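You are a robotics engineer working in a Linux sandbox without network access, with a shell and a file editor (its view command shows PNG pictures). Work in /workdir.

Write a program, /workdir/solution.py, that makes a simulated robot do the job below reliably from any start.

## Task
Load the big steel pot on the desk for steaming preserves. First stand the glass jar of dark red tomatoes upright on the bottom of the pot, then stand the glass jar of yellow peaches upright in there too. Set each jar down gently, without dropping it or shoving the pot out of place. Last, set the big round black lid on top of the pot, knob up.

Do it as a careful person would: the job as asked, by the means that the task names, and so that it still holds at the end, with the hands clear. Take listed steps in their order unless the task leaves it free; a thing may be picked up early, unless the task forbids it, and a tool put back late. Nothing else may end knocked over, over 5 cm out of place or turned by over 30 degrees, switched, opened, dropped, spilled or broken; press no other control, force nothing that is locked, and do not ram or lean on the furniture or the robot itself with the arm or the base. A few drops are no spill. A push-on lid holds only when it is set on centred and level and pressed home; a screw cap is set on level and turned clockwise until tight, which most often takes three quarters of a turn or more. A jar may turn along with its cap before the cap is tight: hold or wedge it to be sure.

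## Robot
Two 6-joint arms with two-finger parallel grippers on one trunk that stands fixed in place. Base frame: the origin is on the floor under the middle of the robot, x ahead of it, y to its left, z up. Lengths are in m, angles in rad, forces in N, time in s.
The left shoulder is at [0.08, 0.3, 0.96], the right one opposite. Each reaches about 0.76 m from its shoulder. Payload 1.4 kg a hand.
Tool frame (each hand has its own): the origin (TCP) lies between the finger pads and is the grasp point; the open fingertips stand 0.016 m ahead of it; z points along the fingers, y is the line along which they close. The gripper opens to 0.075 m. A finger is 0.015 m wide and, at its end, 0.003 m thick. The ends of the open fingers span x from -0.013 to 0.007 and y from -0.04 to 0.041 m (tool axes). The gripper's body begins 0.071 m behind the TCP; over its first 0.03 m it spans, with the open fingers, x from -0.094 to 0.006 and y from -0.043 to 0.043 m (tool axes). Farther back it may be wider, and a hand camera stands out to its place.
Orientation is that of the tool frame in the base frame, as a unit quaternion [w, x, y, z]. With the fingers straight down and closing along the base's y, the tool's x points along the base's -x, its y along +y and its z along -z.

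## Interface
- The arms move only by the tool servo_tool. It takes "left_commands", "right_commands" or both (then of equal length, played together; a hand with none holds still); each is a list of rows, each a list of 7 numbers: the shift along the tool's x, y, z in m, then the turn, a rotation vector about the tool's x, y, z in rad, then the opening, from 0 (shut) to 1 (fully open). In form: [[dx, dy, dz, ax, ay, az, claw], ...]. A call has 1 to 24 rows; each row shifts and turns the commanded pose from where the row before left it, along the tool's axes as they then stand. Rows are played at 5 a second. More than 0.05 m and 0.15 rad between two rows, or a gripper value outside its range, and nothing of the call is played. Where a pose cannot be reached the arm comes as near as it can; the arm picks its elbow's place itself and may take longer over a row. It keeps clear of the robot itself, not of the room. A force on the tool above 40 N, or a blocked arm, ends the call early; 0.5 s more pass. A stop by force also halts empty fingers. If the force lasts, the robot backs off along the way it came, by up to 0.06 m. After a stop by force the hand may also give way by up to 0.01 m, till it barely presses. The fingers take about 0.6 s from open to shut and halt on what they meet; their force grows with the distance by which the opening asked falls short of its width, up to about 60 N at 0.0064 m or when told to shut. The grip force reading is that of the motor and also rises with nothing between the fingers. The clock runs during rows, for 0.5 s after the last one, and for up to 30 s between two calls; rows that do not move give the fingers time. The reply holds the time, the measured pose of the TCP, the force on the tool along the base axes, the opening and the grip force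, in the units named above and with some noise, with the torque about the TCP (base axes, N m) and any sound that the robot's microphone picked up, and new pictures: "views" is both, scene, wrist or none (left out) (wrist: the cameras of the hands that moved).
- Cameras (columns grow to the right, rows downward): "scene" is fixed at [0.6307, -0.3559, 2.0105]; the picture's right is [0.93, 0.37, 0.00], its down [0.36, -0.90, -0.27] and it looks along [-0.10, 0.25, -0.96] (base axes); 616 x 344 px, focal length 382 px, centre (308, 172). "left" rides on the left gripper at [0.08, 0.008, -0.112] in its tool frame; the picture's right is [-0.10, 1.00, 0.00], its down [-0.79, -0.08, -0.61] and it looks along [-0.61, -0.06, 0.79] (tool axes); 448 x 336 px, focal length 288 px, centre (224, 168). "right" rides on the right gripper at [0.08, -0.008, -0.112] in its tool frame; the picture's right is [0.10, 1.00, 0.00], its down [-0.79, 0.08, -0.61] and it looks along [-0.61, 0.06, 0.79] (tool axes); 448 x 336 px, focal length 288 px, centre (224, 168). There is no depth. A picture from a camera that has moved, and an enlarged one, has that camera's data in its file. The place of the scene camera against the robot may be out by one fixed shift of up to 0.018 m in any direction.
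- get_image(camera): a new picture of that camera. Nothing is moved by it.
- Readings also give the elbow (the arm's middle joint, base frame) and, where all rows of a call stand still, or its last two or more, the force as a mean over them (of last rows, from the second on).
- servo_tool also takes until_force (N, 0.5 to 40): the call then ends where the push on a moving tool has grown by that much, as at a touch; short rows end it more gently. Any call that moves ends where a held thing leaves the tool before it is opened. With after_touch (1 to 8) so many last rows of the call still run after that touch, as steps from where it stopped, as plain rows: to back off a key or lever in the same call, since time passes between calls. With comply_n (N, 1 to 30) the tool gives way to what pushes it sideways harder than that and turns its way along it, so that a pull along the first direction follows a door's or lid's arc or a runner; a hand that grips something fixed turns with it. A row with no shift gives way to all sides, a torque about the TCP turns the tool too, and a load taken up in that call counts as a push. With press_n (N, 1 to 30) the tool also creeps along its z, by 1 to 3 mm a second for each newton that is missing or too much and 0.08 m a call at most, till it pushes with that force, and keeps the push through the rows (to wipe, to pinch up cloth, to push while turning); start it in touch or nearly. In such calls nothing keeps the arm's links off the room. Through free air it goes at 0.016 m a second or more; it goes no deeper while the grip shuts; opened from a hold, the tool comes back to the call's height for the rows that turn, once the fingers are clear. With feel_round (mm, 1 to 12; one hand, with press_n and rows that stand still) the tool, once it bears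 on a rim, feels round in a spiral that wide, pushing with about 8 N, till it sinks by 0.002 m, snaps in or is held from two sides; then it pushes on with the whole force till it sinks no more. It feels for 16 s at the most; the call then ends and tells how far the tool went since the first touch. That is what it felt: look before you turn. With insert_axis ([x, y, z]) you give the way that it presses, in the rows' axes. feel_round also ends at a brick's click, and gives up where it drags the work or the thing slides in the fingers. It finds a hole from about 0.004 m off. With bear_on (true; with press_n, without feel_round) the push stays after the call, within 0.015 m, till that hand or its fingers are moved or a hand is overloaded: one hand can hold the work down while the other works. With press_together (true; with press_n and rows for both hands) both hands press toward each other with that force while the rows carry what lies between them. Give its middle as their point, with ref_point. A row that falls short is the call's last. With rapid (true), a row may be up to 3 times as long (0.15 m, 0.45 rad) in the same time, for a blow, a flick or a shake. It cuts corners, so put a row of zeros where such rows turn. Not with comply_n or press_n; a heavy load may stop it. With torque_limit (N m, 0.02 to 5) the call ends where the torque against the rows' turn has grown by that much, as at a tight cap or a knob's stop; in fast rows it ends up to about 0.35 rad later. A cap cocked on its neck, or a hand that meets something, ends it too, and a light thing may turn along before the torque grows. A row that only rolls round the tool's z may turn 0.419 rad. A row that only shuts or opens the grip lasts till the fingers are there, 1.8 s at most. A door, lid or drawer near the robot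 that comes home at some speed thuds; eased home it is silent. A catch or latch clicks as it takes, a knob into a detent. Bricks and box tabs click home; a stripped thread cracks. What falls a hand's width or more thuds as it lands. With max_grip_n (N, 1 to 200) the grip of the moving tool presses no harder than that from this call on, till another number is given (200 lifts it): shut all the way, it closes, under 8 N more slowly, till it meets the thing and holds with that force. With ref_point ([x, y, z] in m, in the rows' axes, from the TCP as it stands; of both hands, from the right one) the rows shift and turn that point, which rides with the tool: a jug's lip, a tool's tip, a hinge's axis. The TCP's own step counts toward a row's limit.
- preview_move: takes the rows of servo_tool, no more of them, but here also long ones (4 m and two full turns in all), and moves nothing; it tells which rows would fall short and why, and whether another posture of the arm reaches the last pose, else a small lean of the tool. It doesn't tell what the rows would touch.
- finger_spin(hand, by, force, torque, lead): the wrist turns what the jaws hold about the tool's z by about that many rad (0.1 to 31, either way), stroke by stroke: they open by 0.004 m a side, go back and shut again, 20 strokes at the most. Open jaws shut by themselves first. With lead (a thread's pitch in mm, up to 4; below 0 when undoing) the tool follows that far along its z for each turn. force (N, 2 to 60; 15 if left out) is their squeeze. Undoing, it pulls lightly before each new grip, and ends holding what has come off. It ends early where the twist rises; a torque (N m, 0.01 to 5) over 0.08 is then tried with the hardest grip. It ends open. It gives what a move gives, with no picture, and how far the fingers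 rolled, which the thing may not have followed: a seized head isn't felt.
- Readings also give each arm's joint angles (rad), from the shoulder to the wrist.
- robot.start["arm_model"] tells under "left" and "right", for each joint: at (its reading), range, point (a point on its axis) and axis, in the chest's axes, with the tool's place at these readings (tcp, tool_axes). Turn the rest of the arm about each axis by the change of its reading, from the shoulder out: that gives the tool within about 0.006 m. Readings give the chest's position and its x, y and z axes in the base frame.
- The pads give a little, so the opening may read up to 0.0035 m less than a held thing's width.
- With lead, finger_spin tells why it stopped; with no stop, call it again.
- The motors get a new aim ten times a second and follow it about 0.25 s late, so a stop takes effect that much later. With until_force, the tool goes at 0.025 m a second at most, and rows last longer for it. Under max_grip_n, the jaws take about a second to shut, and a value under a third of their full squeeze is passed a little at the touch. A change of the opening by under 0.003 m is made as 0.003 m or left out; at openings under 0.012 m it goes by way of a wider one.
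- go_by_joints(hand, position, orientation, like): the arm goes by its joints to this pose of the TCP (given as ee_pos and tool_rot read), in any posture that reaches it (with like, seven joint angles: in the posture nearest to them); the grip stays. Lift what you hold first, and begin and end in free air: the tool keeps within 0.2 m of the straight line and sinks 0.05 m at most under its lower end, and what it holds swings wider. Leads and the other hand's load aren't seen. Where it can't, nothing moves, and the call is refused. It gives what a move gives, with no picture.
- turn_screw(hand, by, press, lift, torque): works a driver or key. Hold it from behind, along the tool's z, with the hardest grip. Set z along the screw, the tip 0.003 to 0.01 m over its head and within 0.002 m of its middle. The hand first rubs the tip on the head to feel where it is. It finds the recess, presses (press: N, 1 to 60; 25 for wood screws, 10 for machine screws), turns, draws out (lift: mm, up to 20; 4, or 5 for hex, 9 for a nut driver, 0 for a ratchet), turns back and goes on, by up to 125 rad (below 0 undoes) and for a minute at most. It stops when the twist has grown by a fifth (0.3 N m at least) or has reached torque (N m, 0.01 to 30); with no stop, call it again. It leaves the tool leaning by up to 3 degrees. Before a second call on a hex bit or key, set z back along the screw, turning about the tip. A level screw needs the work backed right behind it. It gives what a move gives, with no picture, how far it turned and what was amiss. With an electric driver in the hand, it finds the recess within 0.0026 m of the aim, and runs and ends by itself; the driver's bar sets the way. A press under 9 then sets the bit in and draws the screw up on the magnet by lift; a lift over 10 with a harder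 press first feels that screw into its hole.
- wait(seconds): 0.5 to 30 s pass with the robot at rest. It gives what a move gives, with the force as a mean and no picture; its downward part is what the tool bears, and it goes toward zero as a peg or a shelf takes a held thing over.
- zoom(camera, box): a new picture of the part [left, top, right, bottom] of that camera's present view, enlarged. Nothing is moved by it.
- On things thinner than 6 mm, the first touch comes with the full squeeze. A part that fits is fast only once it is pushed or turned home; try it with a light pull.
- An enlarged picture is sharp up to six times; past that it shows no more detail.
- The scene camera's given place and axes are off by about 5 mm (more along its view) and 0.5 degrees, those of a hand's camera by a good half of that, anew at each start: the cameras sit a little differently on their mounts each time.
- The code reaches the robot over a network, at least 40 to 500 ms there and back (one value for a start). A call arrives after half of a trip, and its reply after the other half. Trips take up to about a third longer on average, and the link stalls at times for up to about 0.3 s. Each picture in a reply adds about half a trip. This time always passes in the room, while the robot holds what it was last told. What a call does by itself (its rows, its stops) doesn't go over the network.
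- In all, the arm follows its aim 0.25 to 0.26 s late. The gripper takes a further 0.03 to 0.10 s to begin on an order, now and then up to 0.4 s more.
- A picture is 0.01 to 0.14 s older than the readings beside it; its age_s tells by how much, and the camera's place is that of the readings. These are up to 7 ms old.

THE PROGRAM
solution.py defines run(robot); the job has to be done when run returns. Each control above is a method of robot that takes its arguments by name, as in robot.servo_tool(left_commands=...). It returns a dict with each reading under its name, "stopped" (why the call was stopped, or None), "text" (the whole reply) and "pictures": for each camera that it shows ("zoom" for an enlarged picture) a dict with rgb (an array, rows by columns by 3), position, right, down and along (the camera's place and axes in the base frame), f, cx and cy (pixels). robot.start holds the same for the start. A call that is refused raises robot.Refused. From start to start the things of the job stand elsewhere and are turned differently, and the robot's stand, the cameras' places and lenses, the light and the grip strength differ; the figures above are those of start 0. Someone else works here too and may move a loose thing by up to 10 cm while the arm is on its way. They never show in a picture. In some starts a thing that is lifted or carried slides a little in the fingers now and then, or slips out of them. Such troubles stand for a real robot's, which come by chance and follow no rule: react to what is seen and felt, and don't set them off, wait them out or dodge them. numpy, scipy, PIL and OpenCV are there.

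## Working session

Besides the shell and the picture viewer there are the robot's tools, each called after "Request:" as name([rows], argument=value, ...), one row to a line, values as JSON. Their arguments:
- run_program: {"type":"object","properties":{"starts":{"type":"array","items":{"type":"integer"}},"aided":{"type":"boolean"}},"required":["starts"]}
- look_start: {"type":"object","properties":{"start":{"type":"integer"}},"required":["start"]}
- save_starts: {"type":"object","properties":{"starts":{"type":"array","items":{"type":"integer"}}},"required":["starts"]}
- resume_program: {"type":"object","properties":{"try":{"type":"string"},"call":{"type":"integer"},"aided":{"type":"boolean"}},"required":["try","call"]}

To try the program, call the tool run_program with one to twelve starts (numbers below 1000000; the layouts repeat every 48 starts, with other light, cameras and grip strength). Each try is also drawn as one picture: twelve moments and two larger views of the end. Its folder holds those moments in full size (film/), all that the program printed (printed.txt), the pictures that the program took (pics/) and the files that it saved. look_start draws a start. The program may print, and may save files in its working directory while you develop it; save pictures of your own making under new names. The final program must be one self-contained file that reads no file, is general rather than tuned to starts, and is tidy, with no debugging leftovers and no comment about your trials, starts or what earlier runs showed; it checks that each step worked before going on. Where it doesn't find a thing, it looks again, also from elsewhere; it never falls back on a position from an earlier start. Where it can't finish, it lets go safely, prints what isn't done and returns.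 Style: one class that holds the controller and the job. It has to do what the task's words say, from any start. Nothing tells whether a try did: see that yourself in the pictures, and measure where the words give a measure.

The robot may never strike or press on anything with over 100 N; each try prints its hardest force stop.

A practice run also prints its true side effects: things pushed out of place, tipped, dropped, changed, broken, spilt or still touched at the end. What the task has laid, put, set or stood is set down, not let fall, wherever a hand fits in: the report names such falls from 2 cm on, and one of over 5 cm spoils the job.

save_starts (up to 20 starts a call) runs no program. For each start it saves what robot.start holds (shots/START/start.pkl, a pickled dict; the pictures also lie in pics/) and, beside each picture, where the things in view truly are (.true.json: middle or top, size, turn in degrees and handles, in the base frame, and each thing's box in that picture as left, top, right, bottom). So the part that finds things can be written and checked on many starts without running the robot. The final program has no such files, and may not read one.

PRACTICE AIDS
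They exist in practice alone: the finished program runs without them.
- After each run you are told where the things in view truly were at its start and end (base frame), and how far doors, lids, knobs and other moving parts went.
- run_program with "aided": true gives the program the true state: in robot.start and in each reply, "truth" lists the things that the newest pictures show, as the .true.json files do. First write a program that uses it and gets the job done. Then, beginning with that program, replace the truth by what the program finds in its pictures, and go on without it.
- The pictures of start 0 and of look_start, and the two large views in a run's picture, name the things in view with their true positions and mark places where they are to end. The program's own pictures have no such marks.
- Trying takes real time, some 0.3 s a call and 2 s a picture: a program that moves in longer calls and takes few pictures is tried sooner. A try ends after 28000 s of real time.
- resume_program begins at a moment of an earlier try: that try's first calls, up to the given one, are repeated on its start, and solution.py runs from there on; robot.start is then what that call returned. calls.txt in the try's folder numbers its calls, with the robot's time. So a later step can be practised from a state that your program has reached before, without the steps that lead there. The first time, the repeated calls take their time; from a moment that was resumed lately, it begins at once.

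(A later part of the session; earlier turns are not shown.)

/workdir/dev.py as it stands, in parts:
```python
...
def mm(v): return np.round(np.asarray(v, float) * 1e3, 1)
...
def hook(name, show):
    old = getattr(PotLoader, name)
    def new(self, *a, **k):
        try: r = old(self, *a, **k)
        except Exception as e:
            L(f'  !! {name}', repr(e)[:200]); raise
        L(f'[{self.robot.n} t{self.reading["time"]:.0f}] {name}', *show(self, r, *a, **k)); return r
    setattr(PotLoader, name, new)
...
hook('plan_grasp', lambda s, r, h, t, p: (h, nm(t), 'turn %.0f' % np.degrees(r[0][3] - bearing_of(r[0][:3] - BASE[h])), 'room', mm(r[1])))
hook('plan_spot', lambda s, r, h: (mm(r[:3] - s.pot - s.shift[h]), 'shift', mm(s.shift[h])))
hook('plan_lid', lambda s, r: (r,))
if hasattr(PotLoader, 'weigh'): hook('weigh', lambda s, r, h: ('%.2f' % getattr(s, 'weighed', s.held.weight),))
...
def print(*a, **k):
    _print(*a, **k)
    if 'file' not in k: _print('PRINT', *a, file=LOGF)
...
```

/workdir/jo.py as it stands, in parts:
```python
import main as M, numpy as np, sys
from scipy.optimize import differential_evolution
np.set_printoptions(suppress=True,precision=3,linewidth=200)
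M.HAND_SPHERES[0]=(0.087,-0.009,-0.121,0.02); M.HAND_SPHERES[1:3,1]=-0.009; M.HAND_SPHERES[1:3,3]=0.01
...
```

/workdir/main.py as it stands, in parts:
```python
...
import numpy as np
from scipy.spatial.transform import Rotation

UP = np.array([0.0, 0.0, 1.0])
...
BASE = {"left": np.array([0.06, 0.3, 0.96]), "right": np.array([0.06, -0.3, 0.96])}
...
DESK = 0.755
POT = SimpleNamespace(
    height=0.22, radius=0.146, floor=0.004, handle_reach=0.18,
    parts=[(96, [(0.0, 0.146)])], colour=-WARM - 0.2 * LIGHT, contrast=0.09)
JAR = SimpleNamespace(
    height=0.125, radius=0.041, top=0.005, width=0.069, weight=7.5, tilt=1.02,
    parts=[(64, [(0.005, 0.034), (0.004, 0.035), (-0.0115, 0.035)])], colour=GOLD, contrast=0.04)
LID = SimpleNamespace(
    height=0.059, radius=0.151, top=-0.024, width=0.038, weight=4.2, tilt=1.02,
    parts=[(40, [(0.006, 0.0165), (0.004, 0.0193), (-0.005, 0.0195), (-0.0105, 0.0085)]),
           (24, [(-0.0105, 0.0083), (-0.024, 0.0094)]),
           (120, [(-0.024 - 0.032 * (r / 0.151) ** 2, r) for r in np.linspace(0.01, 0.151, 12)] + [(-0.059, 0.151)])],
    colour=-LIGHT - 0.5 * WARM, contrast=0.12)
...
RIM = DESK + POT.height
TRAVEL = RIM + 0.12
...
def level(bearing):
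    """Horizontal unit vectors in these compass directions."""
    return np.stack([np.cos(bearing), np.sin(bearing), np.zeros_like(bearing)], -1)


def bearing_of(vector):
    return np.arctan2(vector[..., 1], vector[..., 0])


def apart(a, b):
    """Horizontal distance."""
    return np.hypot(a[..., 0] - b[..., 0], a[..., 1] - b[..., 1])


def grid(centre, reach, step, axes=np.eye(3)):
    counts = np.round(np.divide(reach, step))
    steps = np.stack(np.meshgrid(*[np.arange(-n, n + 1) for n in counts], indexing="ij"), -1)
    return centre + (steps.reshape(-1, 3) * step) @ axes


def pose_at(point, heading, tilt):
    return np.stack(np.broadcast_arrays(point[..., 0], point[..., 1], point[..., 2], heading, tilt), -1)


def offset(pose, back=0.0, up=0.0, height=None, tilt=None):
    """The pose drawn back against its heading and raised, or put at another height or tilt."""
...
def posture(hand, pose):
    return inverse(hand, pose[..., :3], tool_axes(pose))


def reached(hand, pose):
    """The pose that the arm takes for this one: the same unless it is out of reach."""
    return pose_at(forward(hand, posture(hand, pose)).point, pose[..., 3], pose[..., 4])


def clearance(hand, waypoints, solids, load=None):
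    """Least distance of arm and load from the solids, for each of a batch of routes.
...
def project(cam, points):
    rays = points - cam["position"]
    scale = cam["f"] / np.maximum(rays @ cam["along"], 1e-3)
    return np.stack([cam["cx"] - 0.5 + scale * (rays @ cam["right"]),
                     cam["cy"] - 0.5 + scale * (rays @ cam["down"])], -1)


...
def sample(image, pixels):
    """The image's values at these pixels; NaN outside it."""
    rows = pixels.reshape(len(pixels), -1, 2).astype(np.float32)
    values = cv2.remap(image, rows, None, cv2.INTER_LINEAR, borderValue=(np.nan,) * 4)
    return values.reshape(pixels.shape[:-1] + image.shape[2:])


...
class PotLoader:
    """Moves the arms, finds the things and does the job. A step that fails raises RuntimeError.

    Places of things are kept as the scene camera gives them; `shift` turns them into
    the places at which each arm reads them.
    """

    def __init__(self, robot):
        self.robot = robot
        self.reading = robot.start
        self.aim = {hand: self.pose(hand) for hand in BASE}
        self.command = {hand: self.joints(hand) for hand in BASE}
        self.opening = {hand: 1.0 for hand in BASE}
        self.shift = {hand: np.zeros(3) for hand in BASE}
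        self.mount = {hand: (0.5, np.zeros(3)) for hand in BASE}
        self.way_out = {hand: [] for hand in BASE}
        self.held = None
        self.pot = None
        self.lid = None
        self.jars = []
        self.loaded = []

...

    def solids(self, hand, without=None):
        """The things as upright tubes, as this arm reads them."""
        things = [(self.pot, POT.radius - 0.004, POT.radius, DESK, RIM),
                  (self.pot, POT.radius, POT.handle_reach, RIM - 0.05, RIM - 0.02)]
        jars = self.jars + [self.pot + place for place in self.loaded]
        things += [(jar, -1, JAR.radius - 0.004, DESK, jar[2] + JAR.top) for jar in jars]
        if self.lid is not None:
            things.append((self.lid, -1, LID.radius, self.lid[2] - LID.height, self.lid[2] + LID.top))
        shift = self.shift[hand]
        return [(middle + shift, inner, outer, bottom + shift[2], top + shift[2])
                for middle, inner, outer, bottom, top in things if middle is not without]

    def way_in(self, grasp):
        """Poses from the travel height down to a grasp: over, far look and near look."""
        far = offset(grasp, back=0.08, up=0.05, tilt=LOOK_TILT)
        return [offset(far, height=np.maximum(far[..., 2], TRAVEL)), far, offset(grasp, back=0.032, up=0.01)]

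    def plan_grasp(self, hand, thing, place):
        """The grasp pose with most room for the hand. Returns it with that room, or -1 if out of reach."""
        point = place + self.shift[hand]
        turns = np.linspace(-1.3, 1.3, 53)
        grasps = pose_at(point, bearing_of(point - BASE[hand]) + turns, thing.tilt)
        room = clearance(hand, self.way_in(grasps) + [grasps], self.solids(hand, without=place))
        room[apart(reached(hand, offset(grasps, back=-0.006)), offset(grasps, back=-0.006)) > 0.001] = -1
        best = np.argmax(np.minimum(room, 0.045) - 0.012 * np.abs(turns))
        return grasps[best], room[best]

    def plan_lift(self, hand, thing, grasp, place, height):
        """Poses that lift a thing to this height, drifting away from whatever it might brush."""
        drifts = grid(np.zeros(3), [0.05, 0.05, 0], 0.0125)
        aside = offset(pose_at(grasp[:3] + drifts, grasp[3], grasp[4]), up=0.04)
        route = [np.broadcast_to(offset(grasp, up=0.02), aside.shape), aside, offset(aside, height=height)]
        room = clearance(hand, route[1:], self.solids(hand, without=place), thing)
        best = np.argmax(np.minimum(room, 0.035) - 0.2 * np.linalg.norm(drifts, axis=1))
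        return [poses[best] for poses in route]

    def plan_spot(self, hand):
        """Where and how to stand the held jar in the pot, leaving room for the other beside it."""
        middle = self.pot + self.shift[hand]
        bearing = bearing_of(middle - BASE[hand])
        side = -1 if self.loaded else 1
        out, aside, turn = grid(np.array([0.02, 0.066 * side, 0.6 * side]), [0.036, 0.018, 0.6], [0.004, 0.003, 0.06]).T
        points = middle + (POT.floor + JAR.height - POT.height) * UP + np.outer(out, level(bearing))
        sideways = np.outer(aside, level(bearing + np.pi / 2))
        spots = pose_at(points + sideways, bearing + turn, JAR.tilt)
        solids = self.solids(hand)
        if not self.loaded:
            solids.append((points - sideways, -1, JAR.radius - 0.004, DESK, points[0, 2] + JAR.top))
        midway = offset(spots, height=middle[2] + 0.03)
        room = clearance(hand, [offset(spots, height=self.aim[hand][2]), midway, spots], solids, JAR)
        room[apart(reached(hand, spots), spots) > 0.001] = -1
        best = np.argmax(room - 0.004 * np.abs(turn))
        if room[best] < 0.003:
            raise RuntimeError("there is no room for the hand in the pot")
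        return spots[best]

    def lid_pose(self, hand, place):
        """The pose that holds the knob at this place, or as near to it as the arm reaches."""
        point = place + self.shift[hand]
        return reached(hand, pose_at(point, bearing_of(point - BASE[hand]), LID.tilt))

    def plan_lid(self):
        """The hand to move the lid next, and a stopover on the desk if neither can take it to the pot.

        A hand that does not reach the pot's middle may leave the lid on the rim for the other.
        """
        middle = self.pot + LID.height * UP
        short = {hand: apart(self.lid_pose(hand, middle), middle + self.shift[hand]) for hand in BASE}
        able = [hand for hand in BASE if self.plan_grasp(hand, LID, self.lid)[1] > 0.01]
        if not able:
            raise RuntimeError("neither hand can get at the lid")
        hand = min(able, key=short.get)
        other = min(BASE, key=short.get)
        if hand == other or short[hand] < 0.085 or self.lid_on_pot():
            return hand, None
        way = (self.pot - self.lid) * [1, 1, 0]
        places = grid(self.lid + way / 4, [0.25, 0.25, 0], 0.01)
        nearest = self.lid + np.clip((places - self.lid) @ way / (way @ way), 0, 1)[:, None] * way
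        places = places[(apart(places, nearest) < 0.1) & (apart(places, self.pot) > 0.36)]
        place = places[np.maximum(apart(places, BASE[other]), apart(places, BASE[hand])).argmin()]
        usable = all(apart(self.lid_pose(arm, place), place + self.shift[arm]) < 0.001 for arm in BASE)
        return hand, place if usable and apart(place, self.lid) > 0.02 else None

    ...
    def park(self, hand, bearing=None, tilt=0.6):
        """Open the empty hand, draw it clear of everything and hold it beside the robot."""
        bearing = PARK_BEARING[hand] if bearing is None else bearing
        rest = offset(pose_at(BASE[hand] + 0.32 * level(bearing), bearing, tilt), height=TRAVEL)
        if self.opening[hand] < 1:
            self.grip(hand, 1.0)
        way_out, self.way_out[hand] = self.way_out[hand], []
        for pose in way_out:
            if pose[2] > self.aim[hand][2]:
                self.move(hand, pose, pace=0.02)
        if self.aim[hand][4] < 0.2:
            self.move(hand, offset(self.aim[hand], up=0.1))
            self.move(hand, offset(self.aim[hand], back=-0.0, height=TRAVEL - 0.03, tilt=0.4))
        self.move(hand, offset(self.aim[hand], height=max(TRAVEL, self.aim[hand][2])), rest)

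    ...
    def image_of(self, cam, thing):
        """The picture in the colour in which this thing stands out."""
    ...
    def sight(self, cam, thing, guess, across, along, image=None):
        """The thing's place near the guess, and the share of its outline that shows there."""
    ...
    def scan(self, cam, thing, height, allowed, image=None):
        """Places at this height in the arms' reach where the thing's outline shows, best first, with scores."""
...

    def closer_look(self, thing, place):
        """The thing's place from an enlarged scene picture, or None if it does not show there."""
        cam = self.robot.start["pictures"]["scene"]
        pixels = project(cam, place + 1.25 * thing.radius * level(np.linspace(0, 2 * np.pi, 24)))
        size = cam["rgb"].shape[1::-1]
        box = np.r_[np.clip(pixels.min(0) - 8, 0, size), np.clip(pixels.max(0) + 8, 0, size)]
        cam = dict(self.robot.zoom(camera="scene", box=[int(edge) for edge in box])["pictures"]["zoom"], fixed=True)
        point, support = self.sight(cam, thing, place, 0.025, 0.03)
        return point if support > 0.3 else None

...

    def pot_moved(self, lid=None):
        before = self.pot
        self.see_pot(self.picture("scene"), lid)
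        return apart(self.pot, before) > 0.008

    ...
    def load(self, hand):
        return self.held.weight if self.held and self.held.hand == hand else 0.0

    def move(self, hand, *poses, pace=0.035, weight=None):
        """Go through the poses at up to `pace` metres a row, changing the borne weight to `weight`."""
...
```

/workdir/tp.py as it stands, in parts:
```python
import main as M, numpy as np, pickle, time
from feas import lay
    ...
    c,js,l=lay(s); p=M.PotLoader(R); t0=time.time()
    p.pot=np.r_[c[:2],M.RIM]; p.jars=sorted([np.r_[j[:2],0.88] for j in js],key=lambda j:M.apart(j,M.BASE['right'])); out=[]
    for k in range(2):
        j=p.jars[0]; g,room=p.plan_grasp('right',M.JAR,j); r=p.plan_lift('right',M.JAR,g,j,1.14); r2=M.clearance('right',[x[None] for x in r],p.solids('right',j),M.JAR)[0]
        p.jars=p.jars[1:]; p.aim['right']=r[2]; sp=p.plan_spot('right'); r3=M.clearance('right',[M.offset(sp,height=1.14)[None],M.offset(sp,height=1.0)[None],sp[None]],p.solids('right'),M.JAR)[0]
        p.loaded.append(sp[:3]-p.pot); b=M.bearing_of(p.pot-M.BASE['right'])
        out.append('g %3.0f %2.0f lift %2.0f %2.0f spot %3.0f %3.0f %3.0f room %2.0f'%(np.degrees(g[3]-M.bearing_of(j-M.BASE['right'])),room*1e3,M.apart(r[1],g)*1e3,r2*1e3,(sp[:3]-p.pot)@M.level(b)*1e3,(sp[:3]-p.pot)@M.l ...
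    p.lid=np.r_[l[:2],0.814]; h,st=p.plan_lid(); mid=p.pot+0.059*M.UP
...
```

```bash
cd /workdir && python3 - <<'E'
s=open('main.py').read()
def rep(a,b):
    global s
    assert s.count(a)==1,(s.count(a),a)
    s=s.replace(a,b)
def between(a,b,new):
    global s
    i=s.index(a); j=s.index(b,i); s=s[:i]+new+s[j:]
rep('from scipy.spatial.transform import Rotation','from scipy.optimize import differential_evolution\nfrom scipy.spatial.transform import Rotation')
rep('floor=0.004, handle_reach=0.18,','floor=0.004, handle_reach=0.173, handle_height=-0.035,')
between('    def plan_spot(','    def lid_pose(','''    def plan_spot(self, hand):
        """Where and how to stand the held jar in the pot, so that it and the next one have most room."""
        middle = self.pot + self.shift[hand]
        bearing = bearing_of(middle - BASE[hand])

        def spots_of(out, aside, turn, tilt):
            points = middle + np.outer(out, level(bearing)) + np.outer(aside, level(bearing + np.pi / 2))
            return pose_at(points + (POT.floor + JAR.height - POT.height) * UP, bearing + turn, tilt)

        def crowding(choices):
            solids, rooms = [solid for solid in self.solids(hand) if apart(solid[0], middle) < 0.12], []
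            for choice in choices.reshape(-1, 4, choices.shape[-1]):
                spots = spots_of(*choice)
                room = clearance(hand, [offset(spots, height=middle[2] + 0.1), spots], solids, JAR)
                rooms.append(room - 3 * apart(reached(hand, spots), spots) - 0.01 * np.abs(choice[3] - JAR.tilt))
                solids.append((spots[:, :3], -1, JAR.radius - 0.002, DESK, spots[0, 2] + JAR.top))
            return -np.min(rooms, 0) - 0.1 * np.mean(rooms, 0)

        ranges = [(-0.03, 0.08), (0.02, 0.09), (0.0, 1.0), (0.95, 1.15),
                  (-0.03, 0.08), (-0.09, -0.01), (-1.0, 0.0), (0.95, 1.15)][4 * len(self.loaded):]
        best = differential_evolution(crowding, ranges, popsize=10, maxiter=80, tol=0.002, seed=0, polish=False,
                                      vectorized=True, updating="deferred")
        if best.fun > 0:
            raise RuntimeError("there is no room for the hand in the pot")
        return spots_of(*best.x[:4, None])[0]

''')
between('    def solids(','        jars = self.jars +','''    def solids(self, hand, without=None):
        """The things as upright tubes, as this arm reads them."""
        bar = RIM + POT.handle_height
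        things = [(self.pot, POT.radius - 0.004, POT.radius, DESK, RIM)]
        things += [(self.pot + (POT.handle_reach - 0.015) * level(bearing + part), -1, 0.022, bar - 0.01, bar + 0.01)
                   for bearing in self.handles for part in (-0.2, 0, 0.2)]
''')
rep('''        self.pot = None
''','''        self.pot = None
        self.handles = []
''')
between('    def plan_grasp(','    def plan_lift(','''    def plan_grasp(self, hand, thing, place):
        """The grasp pose with most room for the hand. Returns it with that room, or -1 if out of reach."""
        point = place + self.shift[hand]
        turns, leans, _ = grid(np.array([0, 0.12, 0]), [1.3, 0.12, 0], [0.05, 0.12, 1]).T
        grasps = pose_at(point, bearing_of(point - BASE[hand]) + turns, thing.tilt + leans)
        room = clearance(hand, self.way_in(grasps) + [grasps], self.solids(hand, without=place))
        beyond = offset(grasps, back=-0.008)
        room[apart(reached(hand, beyond), beyond) > 0.001] = -1
        best = np.argmax(np.minimum(room, 0.04) - 0.012 * np.abs(turns) - 0.06 * leans)
        return grasps[best], room[best]

''')
open('main.py','w').write(s)
t=open('tp.py').read()
t=t.replace("p.pot=np.r_[c[:2],M.RIM];","p.pot=np.r_[c[:2],M.RIM]; y=np.radians([x for x in json.load(open(f'shots/{s}/pics/000_scene.true.json'))['things'] if x['name']=='steel stock pot'][0]['yaw']); p.handles=[y+np.pi/2,y-np.pi/2];").replace("import main","import json, main")
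t=t.replace("'g %3.0f %2.0f lift %2.0f %2.0f spot %3.0f %3.0f %3.0f room","'g %3.0f %.2f %2.0f lift %2.0f %2.0f spot %3.0f %3.0f %3.0f %.2f room").replace(",room*1e3,",",g[4],room*1e3,").replace("np.degrees(sp[3]-b),","np.degrees(sp[3]-b),sp[4],")
open('tp.py','w').write(t)
E
time python3 tp.py
```

```text
0 g   0 1.02 79 lift  0 81 spot  34  68  37 1.01 room 22 | g   9 1.02 40 lift  0 46 spot  35 -67 -31 1.03 room 21 | left None short 16 0.6s
1 g   0 1.02 107 lift  0 108 spot   7  70  54 1.06 room 27 | g   0 1.02 52 lift  0 52 spot  24 -65 -50 0.95 room 22 | left None short 0 0.6s
2 g   0 1.02 68 lift  0 38 spot   8  70  53 1.05 room 26 | g   0 1.02 65 lift  0 66 spot  26 -64 -50 0.95 room 22 | left None short 46 0.6s
3 g   0 1.02 103 lift  0 90 spot  26  74  36 1.05 room 19 | g   0 1.02 119 lift  0 138 spot  46 -64 -31 1.09 room 22 | left None short 76 0.6s
4 g  14 1.02 40 lift 13 35 spot  11  70  54 1.01 room 25 | g  37 1.02 26 lift 13 34 spot  19 -67 -54 0.95 room 32 | left None short 0 0.6s
5 g   0 1.02 83 lift  0 83 spot  11  70  49 1.04 room 24 | g  40 1.02 16 lift 38 26 spot  35 -62 -47 0.96 room 20 | left [0.504 0.171 0.814] short 86 0.6s
6 g   0 1.02 101 lift  0 101 spot  13  69  53 1.02 room 30 | g   0 1.02 49 lift  0 59 spot  16 -67 -56 0.95 room 25 | left None short 4 0.6s
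7 g   0 1.02 82 lift  0 66 spot  28  70  36 1.03 room 24 | g   0 1.02 52 lift  0 53 spot  35 -67 -31 1.04 room 19 | right None short 0 0.6s
8 g   0 1.02 74 lift  0 74 spot  10  70  52 1.02 room 30 | g   0 1.02 134 lift  0 159 spot  19 -67 -54 0.95 room 26 | left None short 0 0.6s
9 g   0 1.02 60 lift  0 56 spot  30  76  36 1.07 room 14 | g   0 1.02 95 lift  0 97 spot  55 -60 -32 1.12 room 20 | left [0.543 0.207 0.814] short 102 0.6s
10 g   0 1.02 143 lift  0 127 spot   8  70  53 1.05 room 26 | g   0 1.02 109 lift  0 115 spot  26 -64 -50 0.95 room 22 | left None short 44 0.6s
11 g   0 1.02 71 lift  0 71 spot   9  70  55 1.02 room 31 | g   0 1.02 124 lift  0 144 spot  20 -66 -53 0.95 room 29 | right None short 0 0.6s
12 g   0 1.02 106 lift  0 108 spot   8  70  52 1.05 room 24 | g   0 1.02 103 lift  0 126 spot  25 -65 -50 0.95 room 22 | right None short 0 0.6s
13 g   0 1.02 68 lift  0 72 spot  13  69  50 1.05 room 25 | g   0 1.02 129 lift  0 153 spot  16 -67 -56 0.95 room 27 | right None short 0 0.6s
14 g   0 1.02 68 lift  0 58 spot   7  70  55 1.03 room 26 | g   3 1.02 40 lift  0 39 spot  23 -65 -51 0.95 room 27 | left None short 0 0.6s
15 g   0 1.02 98 lift  0 67 spot   9  70  52 1.04 room 24 | g   0 1.02 57 lift  0 57 spot  26 -64 -50 0.95 room 21 | right None short 0 0.6s
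16 g   0 1.02 70 lift  0 76 spot  10  70  55 1.03 room 30 | g   0 1.02 40 lift  0 47 spot  19 -66 -54 0.95 room 25 | right None short 0 0.6s
17 g   0 1.02 73 lift  0 74 spot  12  69  51 1.03 room 31 | g  20 1.02 42 lift  0 42 spot  18 -67 -55 0.95 room 28 | left None short 0 0.6s
18 g   0 1.02 119 lift  0 117 spot  10  70  51 1.05 room 26 | g  14 1.02 41 lift  0 41 spot  30 -63 -49 0.95 room 20 | left [0.498 0.152 0.814] short 93 0.6s
19 g   0 1.02 64 lift  0 65 spot   9  70  55 1.01 room 30 | g  11 1.02 40 lift  0 42 spot  20 -66 -53 0.95 room 27 | left None short 0 0.6s
20 g   0 1.02 114 lift  0 108 spot   9  70  50 1.04 room 23 | g   0 1.02 55 lift  0 55 spot  33 -62 -48 0.95 room 20 | right None short 0 0.6s
21 g   0 1.02 119 lift  0 120 spot   9  70  51 1.05 room 24 | g  37 1.02 34 lift 13 36 spot  28 -64 -50 0.95 room 21 | left [0.518 0.139 0.814] short 107 0.6s
22 g   0 1.02 96 lift  0 92 spot  12  71  48 1.04 room 24 | g   0 1.02 81 lift  0 85 spot  34 -63 -47 0.96 room 19 | left None short 38 0.6s
23 g   6 1.02 40 lift  0 40 spot  14  69  53 1.02 room 30 | g   0 1.02 52 lift  0 79 spot  16 -67 -56 0.95 room 26 | left None short 58 0.6s
24 g   0 1.02 87 lift  0 90 spot   9  70  55 1.02 room 25 | g   0 1.02 130 lift  0 163 spot  20 -66 -53 0.95 room 32 | right None short 0 0.6s
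25 g   0 1.02 78 lift  0 67 spot   6  70  54 1.05 room 26 | g   0 1.02 63 lift  0 63 spot  24 -65 -50 0.95 room 22 | left None short 2 0.6s
26 g  34 1.02 40 lift  0 40 spot  12  70  54 1.02 room 30 | g  43 1.02 34 lift  0 40 spot  18 -67 -55 0.95 room 29 | left None short 0 0.6s
27 g   0 1.02 108 lift  0 113 spot  18  72  43 1.04 room 22 | g   0 1.02 107 lift  0 170 spot  25 -69 -41 1.02 room 22 | right None short 0 0.6s
28 g   0 1.02 126 lift  0 121 spot   9  70  53 1.03 room 31 | g   0 1.02 59 lift  0 66 spot  20 -66 -53 0.95 room 26 | left None short 40 0.6s
29 g  40 1.02 30 lift 13 38 spot  10  70  52 1.02 room 24 | g   0 1.02 104 lift  0 135 spot  19 -67 -54 0.95 room 32 | left None short 0 0.6s
30 g   0 1.02 60 lift  0 63 spot  10  70  53 1.02 room 31 | g  23 1.02 40 lift  0 41 spot  20 -66 -53 0.95 room 29 | right None short 0 0.6s
31 g   0 1.02 99 lift  0 97 spot  13  69  53 1.02 room 24 | g   6 1.02 43 lift  0 46 spot  16 -67 -56 0.95 room 25 | right None short 0 0.6s
32 g   0 1.02 97 lift  0 99 spot   9  70  57 1.02 room 30 | g  40 1.02 19 lift 13 19 spot  21 -66 -53 0.95 room 32 | left None short 51 0.6s
33 g   0 1.02 52 lift  0 53 spot   6  70  55 1.05 room 27 | g   0 1.02 186 lift  0 216 spot  23 -66 -51 0.95 room 25 | left None short 0 0.6s
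34 g   0 1.02 86 lift  0 92 spot   9  71  51 1.03 room 25 | g   0 1.02 42 lift  0 47 spot  28 -64 -50 0.95 room 21 | left None short 56 0.6s
35 g   0 1.02 55 lift  0 54 spot  12  70  55 1.01 room 30 | g   0 1.02 89 lift  0 118 spot  18 -67 -55 0.95 room 26 | right None short 0 0.6s
36 g   0 1.02 63 lift  0 67 spot   7  70  55 1.03 room 27 | g   0 1.02 56 lift  0 69 spot  22 -66 -52 0.95 room 26 | left None short 47 0.6s
37 g   0 1.02 95 lift  0 63 spot   7  70  56 1.03 room 29 | g   0 1.02 113 lift  0 126 spot  22 -66 -52 0.95 room 26 | left None short 19 0.6s
38 g   0 1.02 83 lift  0 83 spot   9  70  55 1.01 room 25 | g  37 1.02 30 lift  0 35 spot  21 -66 -53 0.95 room 31 | left None short 0 0.6s
39 g   0 1.02 115 lift  0 110 spot  17  72  44 1.04 room 22 | g   0 1.02 74 lift  0 74 spot  25 -69 -42 1.00 room 21 | left None short 0 0.6s
40 g   0 1.02 91 lift  0 60 spot  11  71  48 1.04 room 24 | g   0 1.02 119 lift  0 120 spot  34 -62 -48 0.95 room 19 | left None short 25 0.6s
41 g   0 1.02 82 lift  0 83 spot   9  70  53 1.03 room 29 | g   0 1.02 89 lift  0 94 spot  21 -66 -53 0.95 room 26 | left None short 17 0.6s
42 g   0 1.02 46 lift  0 50 spot   9  70  53 1.03 room 31 | g   0 1.02 47 lift  0 52 spot  20 -66 -53 0.95 room 26 | right None short 0 0.6s
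43 g   0 1.02 118 lift  0 103 spot  11  70  54 1.01 room 27 | g   0 1.02 130 lift  0 166 spot  19 -67 -54 0.95 room 32 | left None short 0 0.6s
44 g   0 1.02 53 lift  0 49 spot  21  72  42 1.02 room 21 | g   0 1.02 65 lift  0 69 spot  26 -69 -41 1.02 room 21 | left [0.525 0.167 0.814] short 108 0.6s
45 g   0 1.02 87 lift  0 60 spot   9  70  53 1.03 room 31 | g   0 1.02 57 lift  0 57 spot  21 -66 -53 0.95 room 26 | right None short 0 0.6s
46 g   0 1.02 118 lift  0 119 spot   8  70  55 1.02 room 24 | g  37 1.02 22 lift 18 31 spot  21 -66 -52 0.95 room 28 | left None short 39 0.6s
47 g   0 1.02 58 lift 13 31 spot  12  71  48 1.03 room 23 | g   0 1.02 98 lift  0 98 spot  33 -63 -46 0.95 room 20 | right None short 0 0.6s
real	0m30.203s
user	0m29.984s
sys	0m0.345s
```

```bash
cd /workdir && python3 - <<'E'
import re
s=open('main.py').read()
def rep(a,b,n=1):
    global s
    assert s.count(a)==n,(s.count(a),a)
    s=s.replace(a,b)
def between(a,b,new):
    global s
    i=s.index(a); j=s.index(b,i); s=s[:i]+new+s[j:]
rep('room = clearance(hand, [offset(spots, height=middle[2] + 0.1), spots], solids, JAR)','room = clearance(hand, [offset(spots, up=up) for up in (0.18, 0.12, 0.06, 0)], solids, JAR)')
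rep('self.shift = {hand: np.zeros(3) for hand in BASE}','self.shift = np.zeros(3)')
s=s.replace('self.shift[hand]','self.shift').replace('self.shift[arm]','self.shift')
rep('''    the places at which each arm reads them.''','''    the places at which the arms read them, and is measured anew at each grasp.''')
rep('''        shift = self.shift
        return [(middle + shift, inner, outer, bottom + shift[2], top + shift[2])''','''        return [(middle + self.shift, inner, outer, bottom + self.shift[2], top + self.shift[2])''')
s=s.replace('self.solids(hand, without=','self.solids(without=').replace('self.solids(hand)','self.solids()').replace('def solids(self, hand, without=None)','def solids(self, without=None)').replace('as this arm reads them."""\n        bar','as the arms read them."""\n        bar')
rep('short = {hand: apart(self.lid_pose(hand, middle), middle + self.shift) for hand in BASE}','short = {hand: round(apart(self.lid_pose(hand, middle), middle + self.shift), 3) for hand in BASE}')
between('    def closer_look(','    def pot_moved(','''    def enlarged(self, thing, place):
        """An enlarged scene picture of the thing at this place."""
        cam = self.robot.start["pictures"]["scene"]
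        pixels = project(cam, place + 1.25 * thing.radius * level(np.linspace(0, 2 * np.pi, 24)))
        size = cam["rgb"].shape[1::-1]
        box = np.r_[np.clip(pixels.min(0) - 8, 0, size), np.clip(pixels.max(0) + 8, 0, size)]
        return dict(self.robot.zoom(camera="scene", box=[int(edge) for edge in box])["pictures"]["zoom"], fixed=True)

    def closer_look(self, thing, place, cam=None):
        """The thing's place from an enlarged scene picture, or None if it does not show there."""
        point, support = self.sight(cam or self.enlarged(thing, place), thing, place, 0.025, 0.03)
        return point if support > 0.3 else None

    def see_pot(self, cam, lid=None):
        """Update the pot's place if its rim shows, leaving out what a lid over it covers."""
        image = self.image_of(cam, POT)
        if lid is not None:
            edge = lid - LID.height * UP + (LID.radius + 0.012) * level(np.linspace(0, 2 * np.pi, 48))
            cv2.fillConvexPoly(image, project(cam, edge).round().astype(np.int32), np.nan)
        near = lambda places: apart(places, self.pot) < 0.14 if self.pot is not None else places[:, 1] < 0.3
        place, score = (self.scan(cam, POT, RIM, near, image) or [(None, 0)])[0]
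        if score < 0.38:
            return False
        if self.pot is None or apart(place, self.pot) > 0.008:
            exact = None
            if cam["fixed"] and lid is None:
                cam = self.enlarged(POT, place)
                exact = self.closer_look(POT, place, cam)
            self.pot = place if exact is None else exact
            self.see_handles(cam)
        return True

    def see_handles(self, cam):
        """Update the directions in which the pot's handles stand out: all round if they do not show clearly."""
        image = self.image_of(cam, POT)
        bearings = np.linspace(0, 2 * np.pi, 120, endpoint=False)
        bars = self.pot + POT.handle_height * UP + np.linspace(-0.04, 0.04, 13)[:, None, None] * level(bearings + np.pi / 2)
        inner, bar, outer = (sample(image, project(cam, bars + (POT.handle_reach + step) * level(bearings)))
                             for step in (-0.011, 0, 0.011))
        scores = np.tile(np.nan_to_num(np.minimum(2 * bar - inner - outer, 0.3)).mean(0).reshape(2, -1).sum(0), 2)
        self.handles = bearings[(scores == scores.max())] if scores.max() > 0.12 else bearings[::10]

''')
rep('''        if self.aim[hand][4] < 0.2:
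            self.move(hand, offset(self.aim[hand], up=0.1))
            self.move(hand, offset(self.aim[hand], back=-0.0, height=TRAVEL - 0.03, tilt=0.4))
''','''        if self.aim[hand][4] < 0.2:
            self.move(hand, offset(self.aim[hand], up=0.1), offset(self.aim[hand], height=TRAVEL, tilt=tilt))
''')
open('main.py','w').write(s)
d=open('dev.py').read()
d=d.replace('s.shift[h]','s.shift')
d=d.replace("hook('plan_lid'","hook('see_handles', lambda s, r, c: (np.degrees(s.handles).round(),))\nhook('plan_lid'")
d=d.replace("(mm(r[:3] - s.pot - s.shift), 'shift'","(mm(r[:3] - s.pot - s.shift), 'pot', mm(s.pot), 'shift'")
open('dev.py','w').write(d)
t=open('tp.py').read().replace("p.solids('right',j)","p.solids(j)").replace("p.solids('right')","p.solids()")
open('tp.py','w').write(t)
E
python3 - <<'E'
import main as M, numpy as np
np.set_printoptions(suppress=True,precision=2)
for r in (0.33,0.36):
  a=np.array([0.06+r,-0.3,0.886,0,0]); b=M.offset(a,up=0.1); c=M.offset(a,height=M.TRAVEL,tilt=0.6); d=c.copy(); d[0]=0.38; e=d.copy(); e[4]=0.4
  print(M.posture('right',np.r_[M.between('right',a,b,[0,1]),M.between('right',b,c,[.25,.5,.75,1]),[d,e]]))
E
cat main.py dev.py > solution.py; python3 -c "import solution" ; rm -f log.txt
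```

```text
[[ 0.    0.44  1.66  1.04  0.   -0.  ]
 [ 0.    0.4   1.32  1.42  0.   -0.  ]
 [ 0.    0.26  1.38  1.35  0.   -0.  ]
 [ 0.    0.14  1.43  1.28  0.   -0.  ]
 [ 0.    0.02  1.47  1.2   0.   -0.  ]
 [ 0.   -0.09  1.51  1.12  0.   -0.  ]
 [ 0.   -0.12  1.54  1.12  0.   -0.  ]
 [ 0.    0.08  1.28  1.38  0.   -0.  ]]
[[ 0.    0.55  1.49  1.1   0.   -0.  ]
 [ 0.    0.54  1.12  1.49  0.   -0.  ]
 [ 0.    0.39  1.2   1.39  0.   -0.  ]
 [ 0.    0.26  1.28  1.3   0.   -0.  ]
 [ 0.    0.14  1.34  1.21  0.   -0.  ]
 [ 0.    0.03  1.4   1.11  0.   -0.  ]
 [ 0.   -0.12  1.54  1.12  0.   -0.  ]
 [ 0.    0.08  1.28  1.38  0.   -0.  ]]
```

Request:
run_program(starts=[1], aided=true)

```text
start 1: the program ran to its end; ended at 234 s after 109 calls; force stops 0; side effects: none; picture: runs/012_start1/film.png
truly, at the start (base frame, m): preserving jar middle [0.424, -0.474, 0.82], turned 96.0 degrees; stock pot top [0.58, -0.071, 0.759], turned -94.0 degrees; preserving jar middle [0.555, -0.333, 0.82], turned 36.0 degrees; stock pot lid middle [0.555, 0.309, 0.787], turned -16.0 degrees; steel stock pot middle [0.58, -0.071, 0.865], turned -94.0 degrees; paper towel roll middle [0.81, 0.475, 0.895], turned 0.0 degrees
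truly, at the end (base frame, m): stock pot lid middle [0.582, -0.076, 1.007], turned -52.0 degrees; steel stock pot middle [0.58, -0.071, 0.865], turned -93.0 degrees; filament spool middle [0.745, 0.574, 0.996], turned 0.0 degrees
Done.
```

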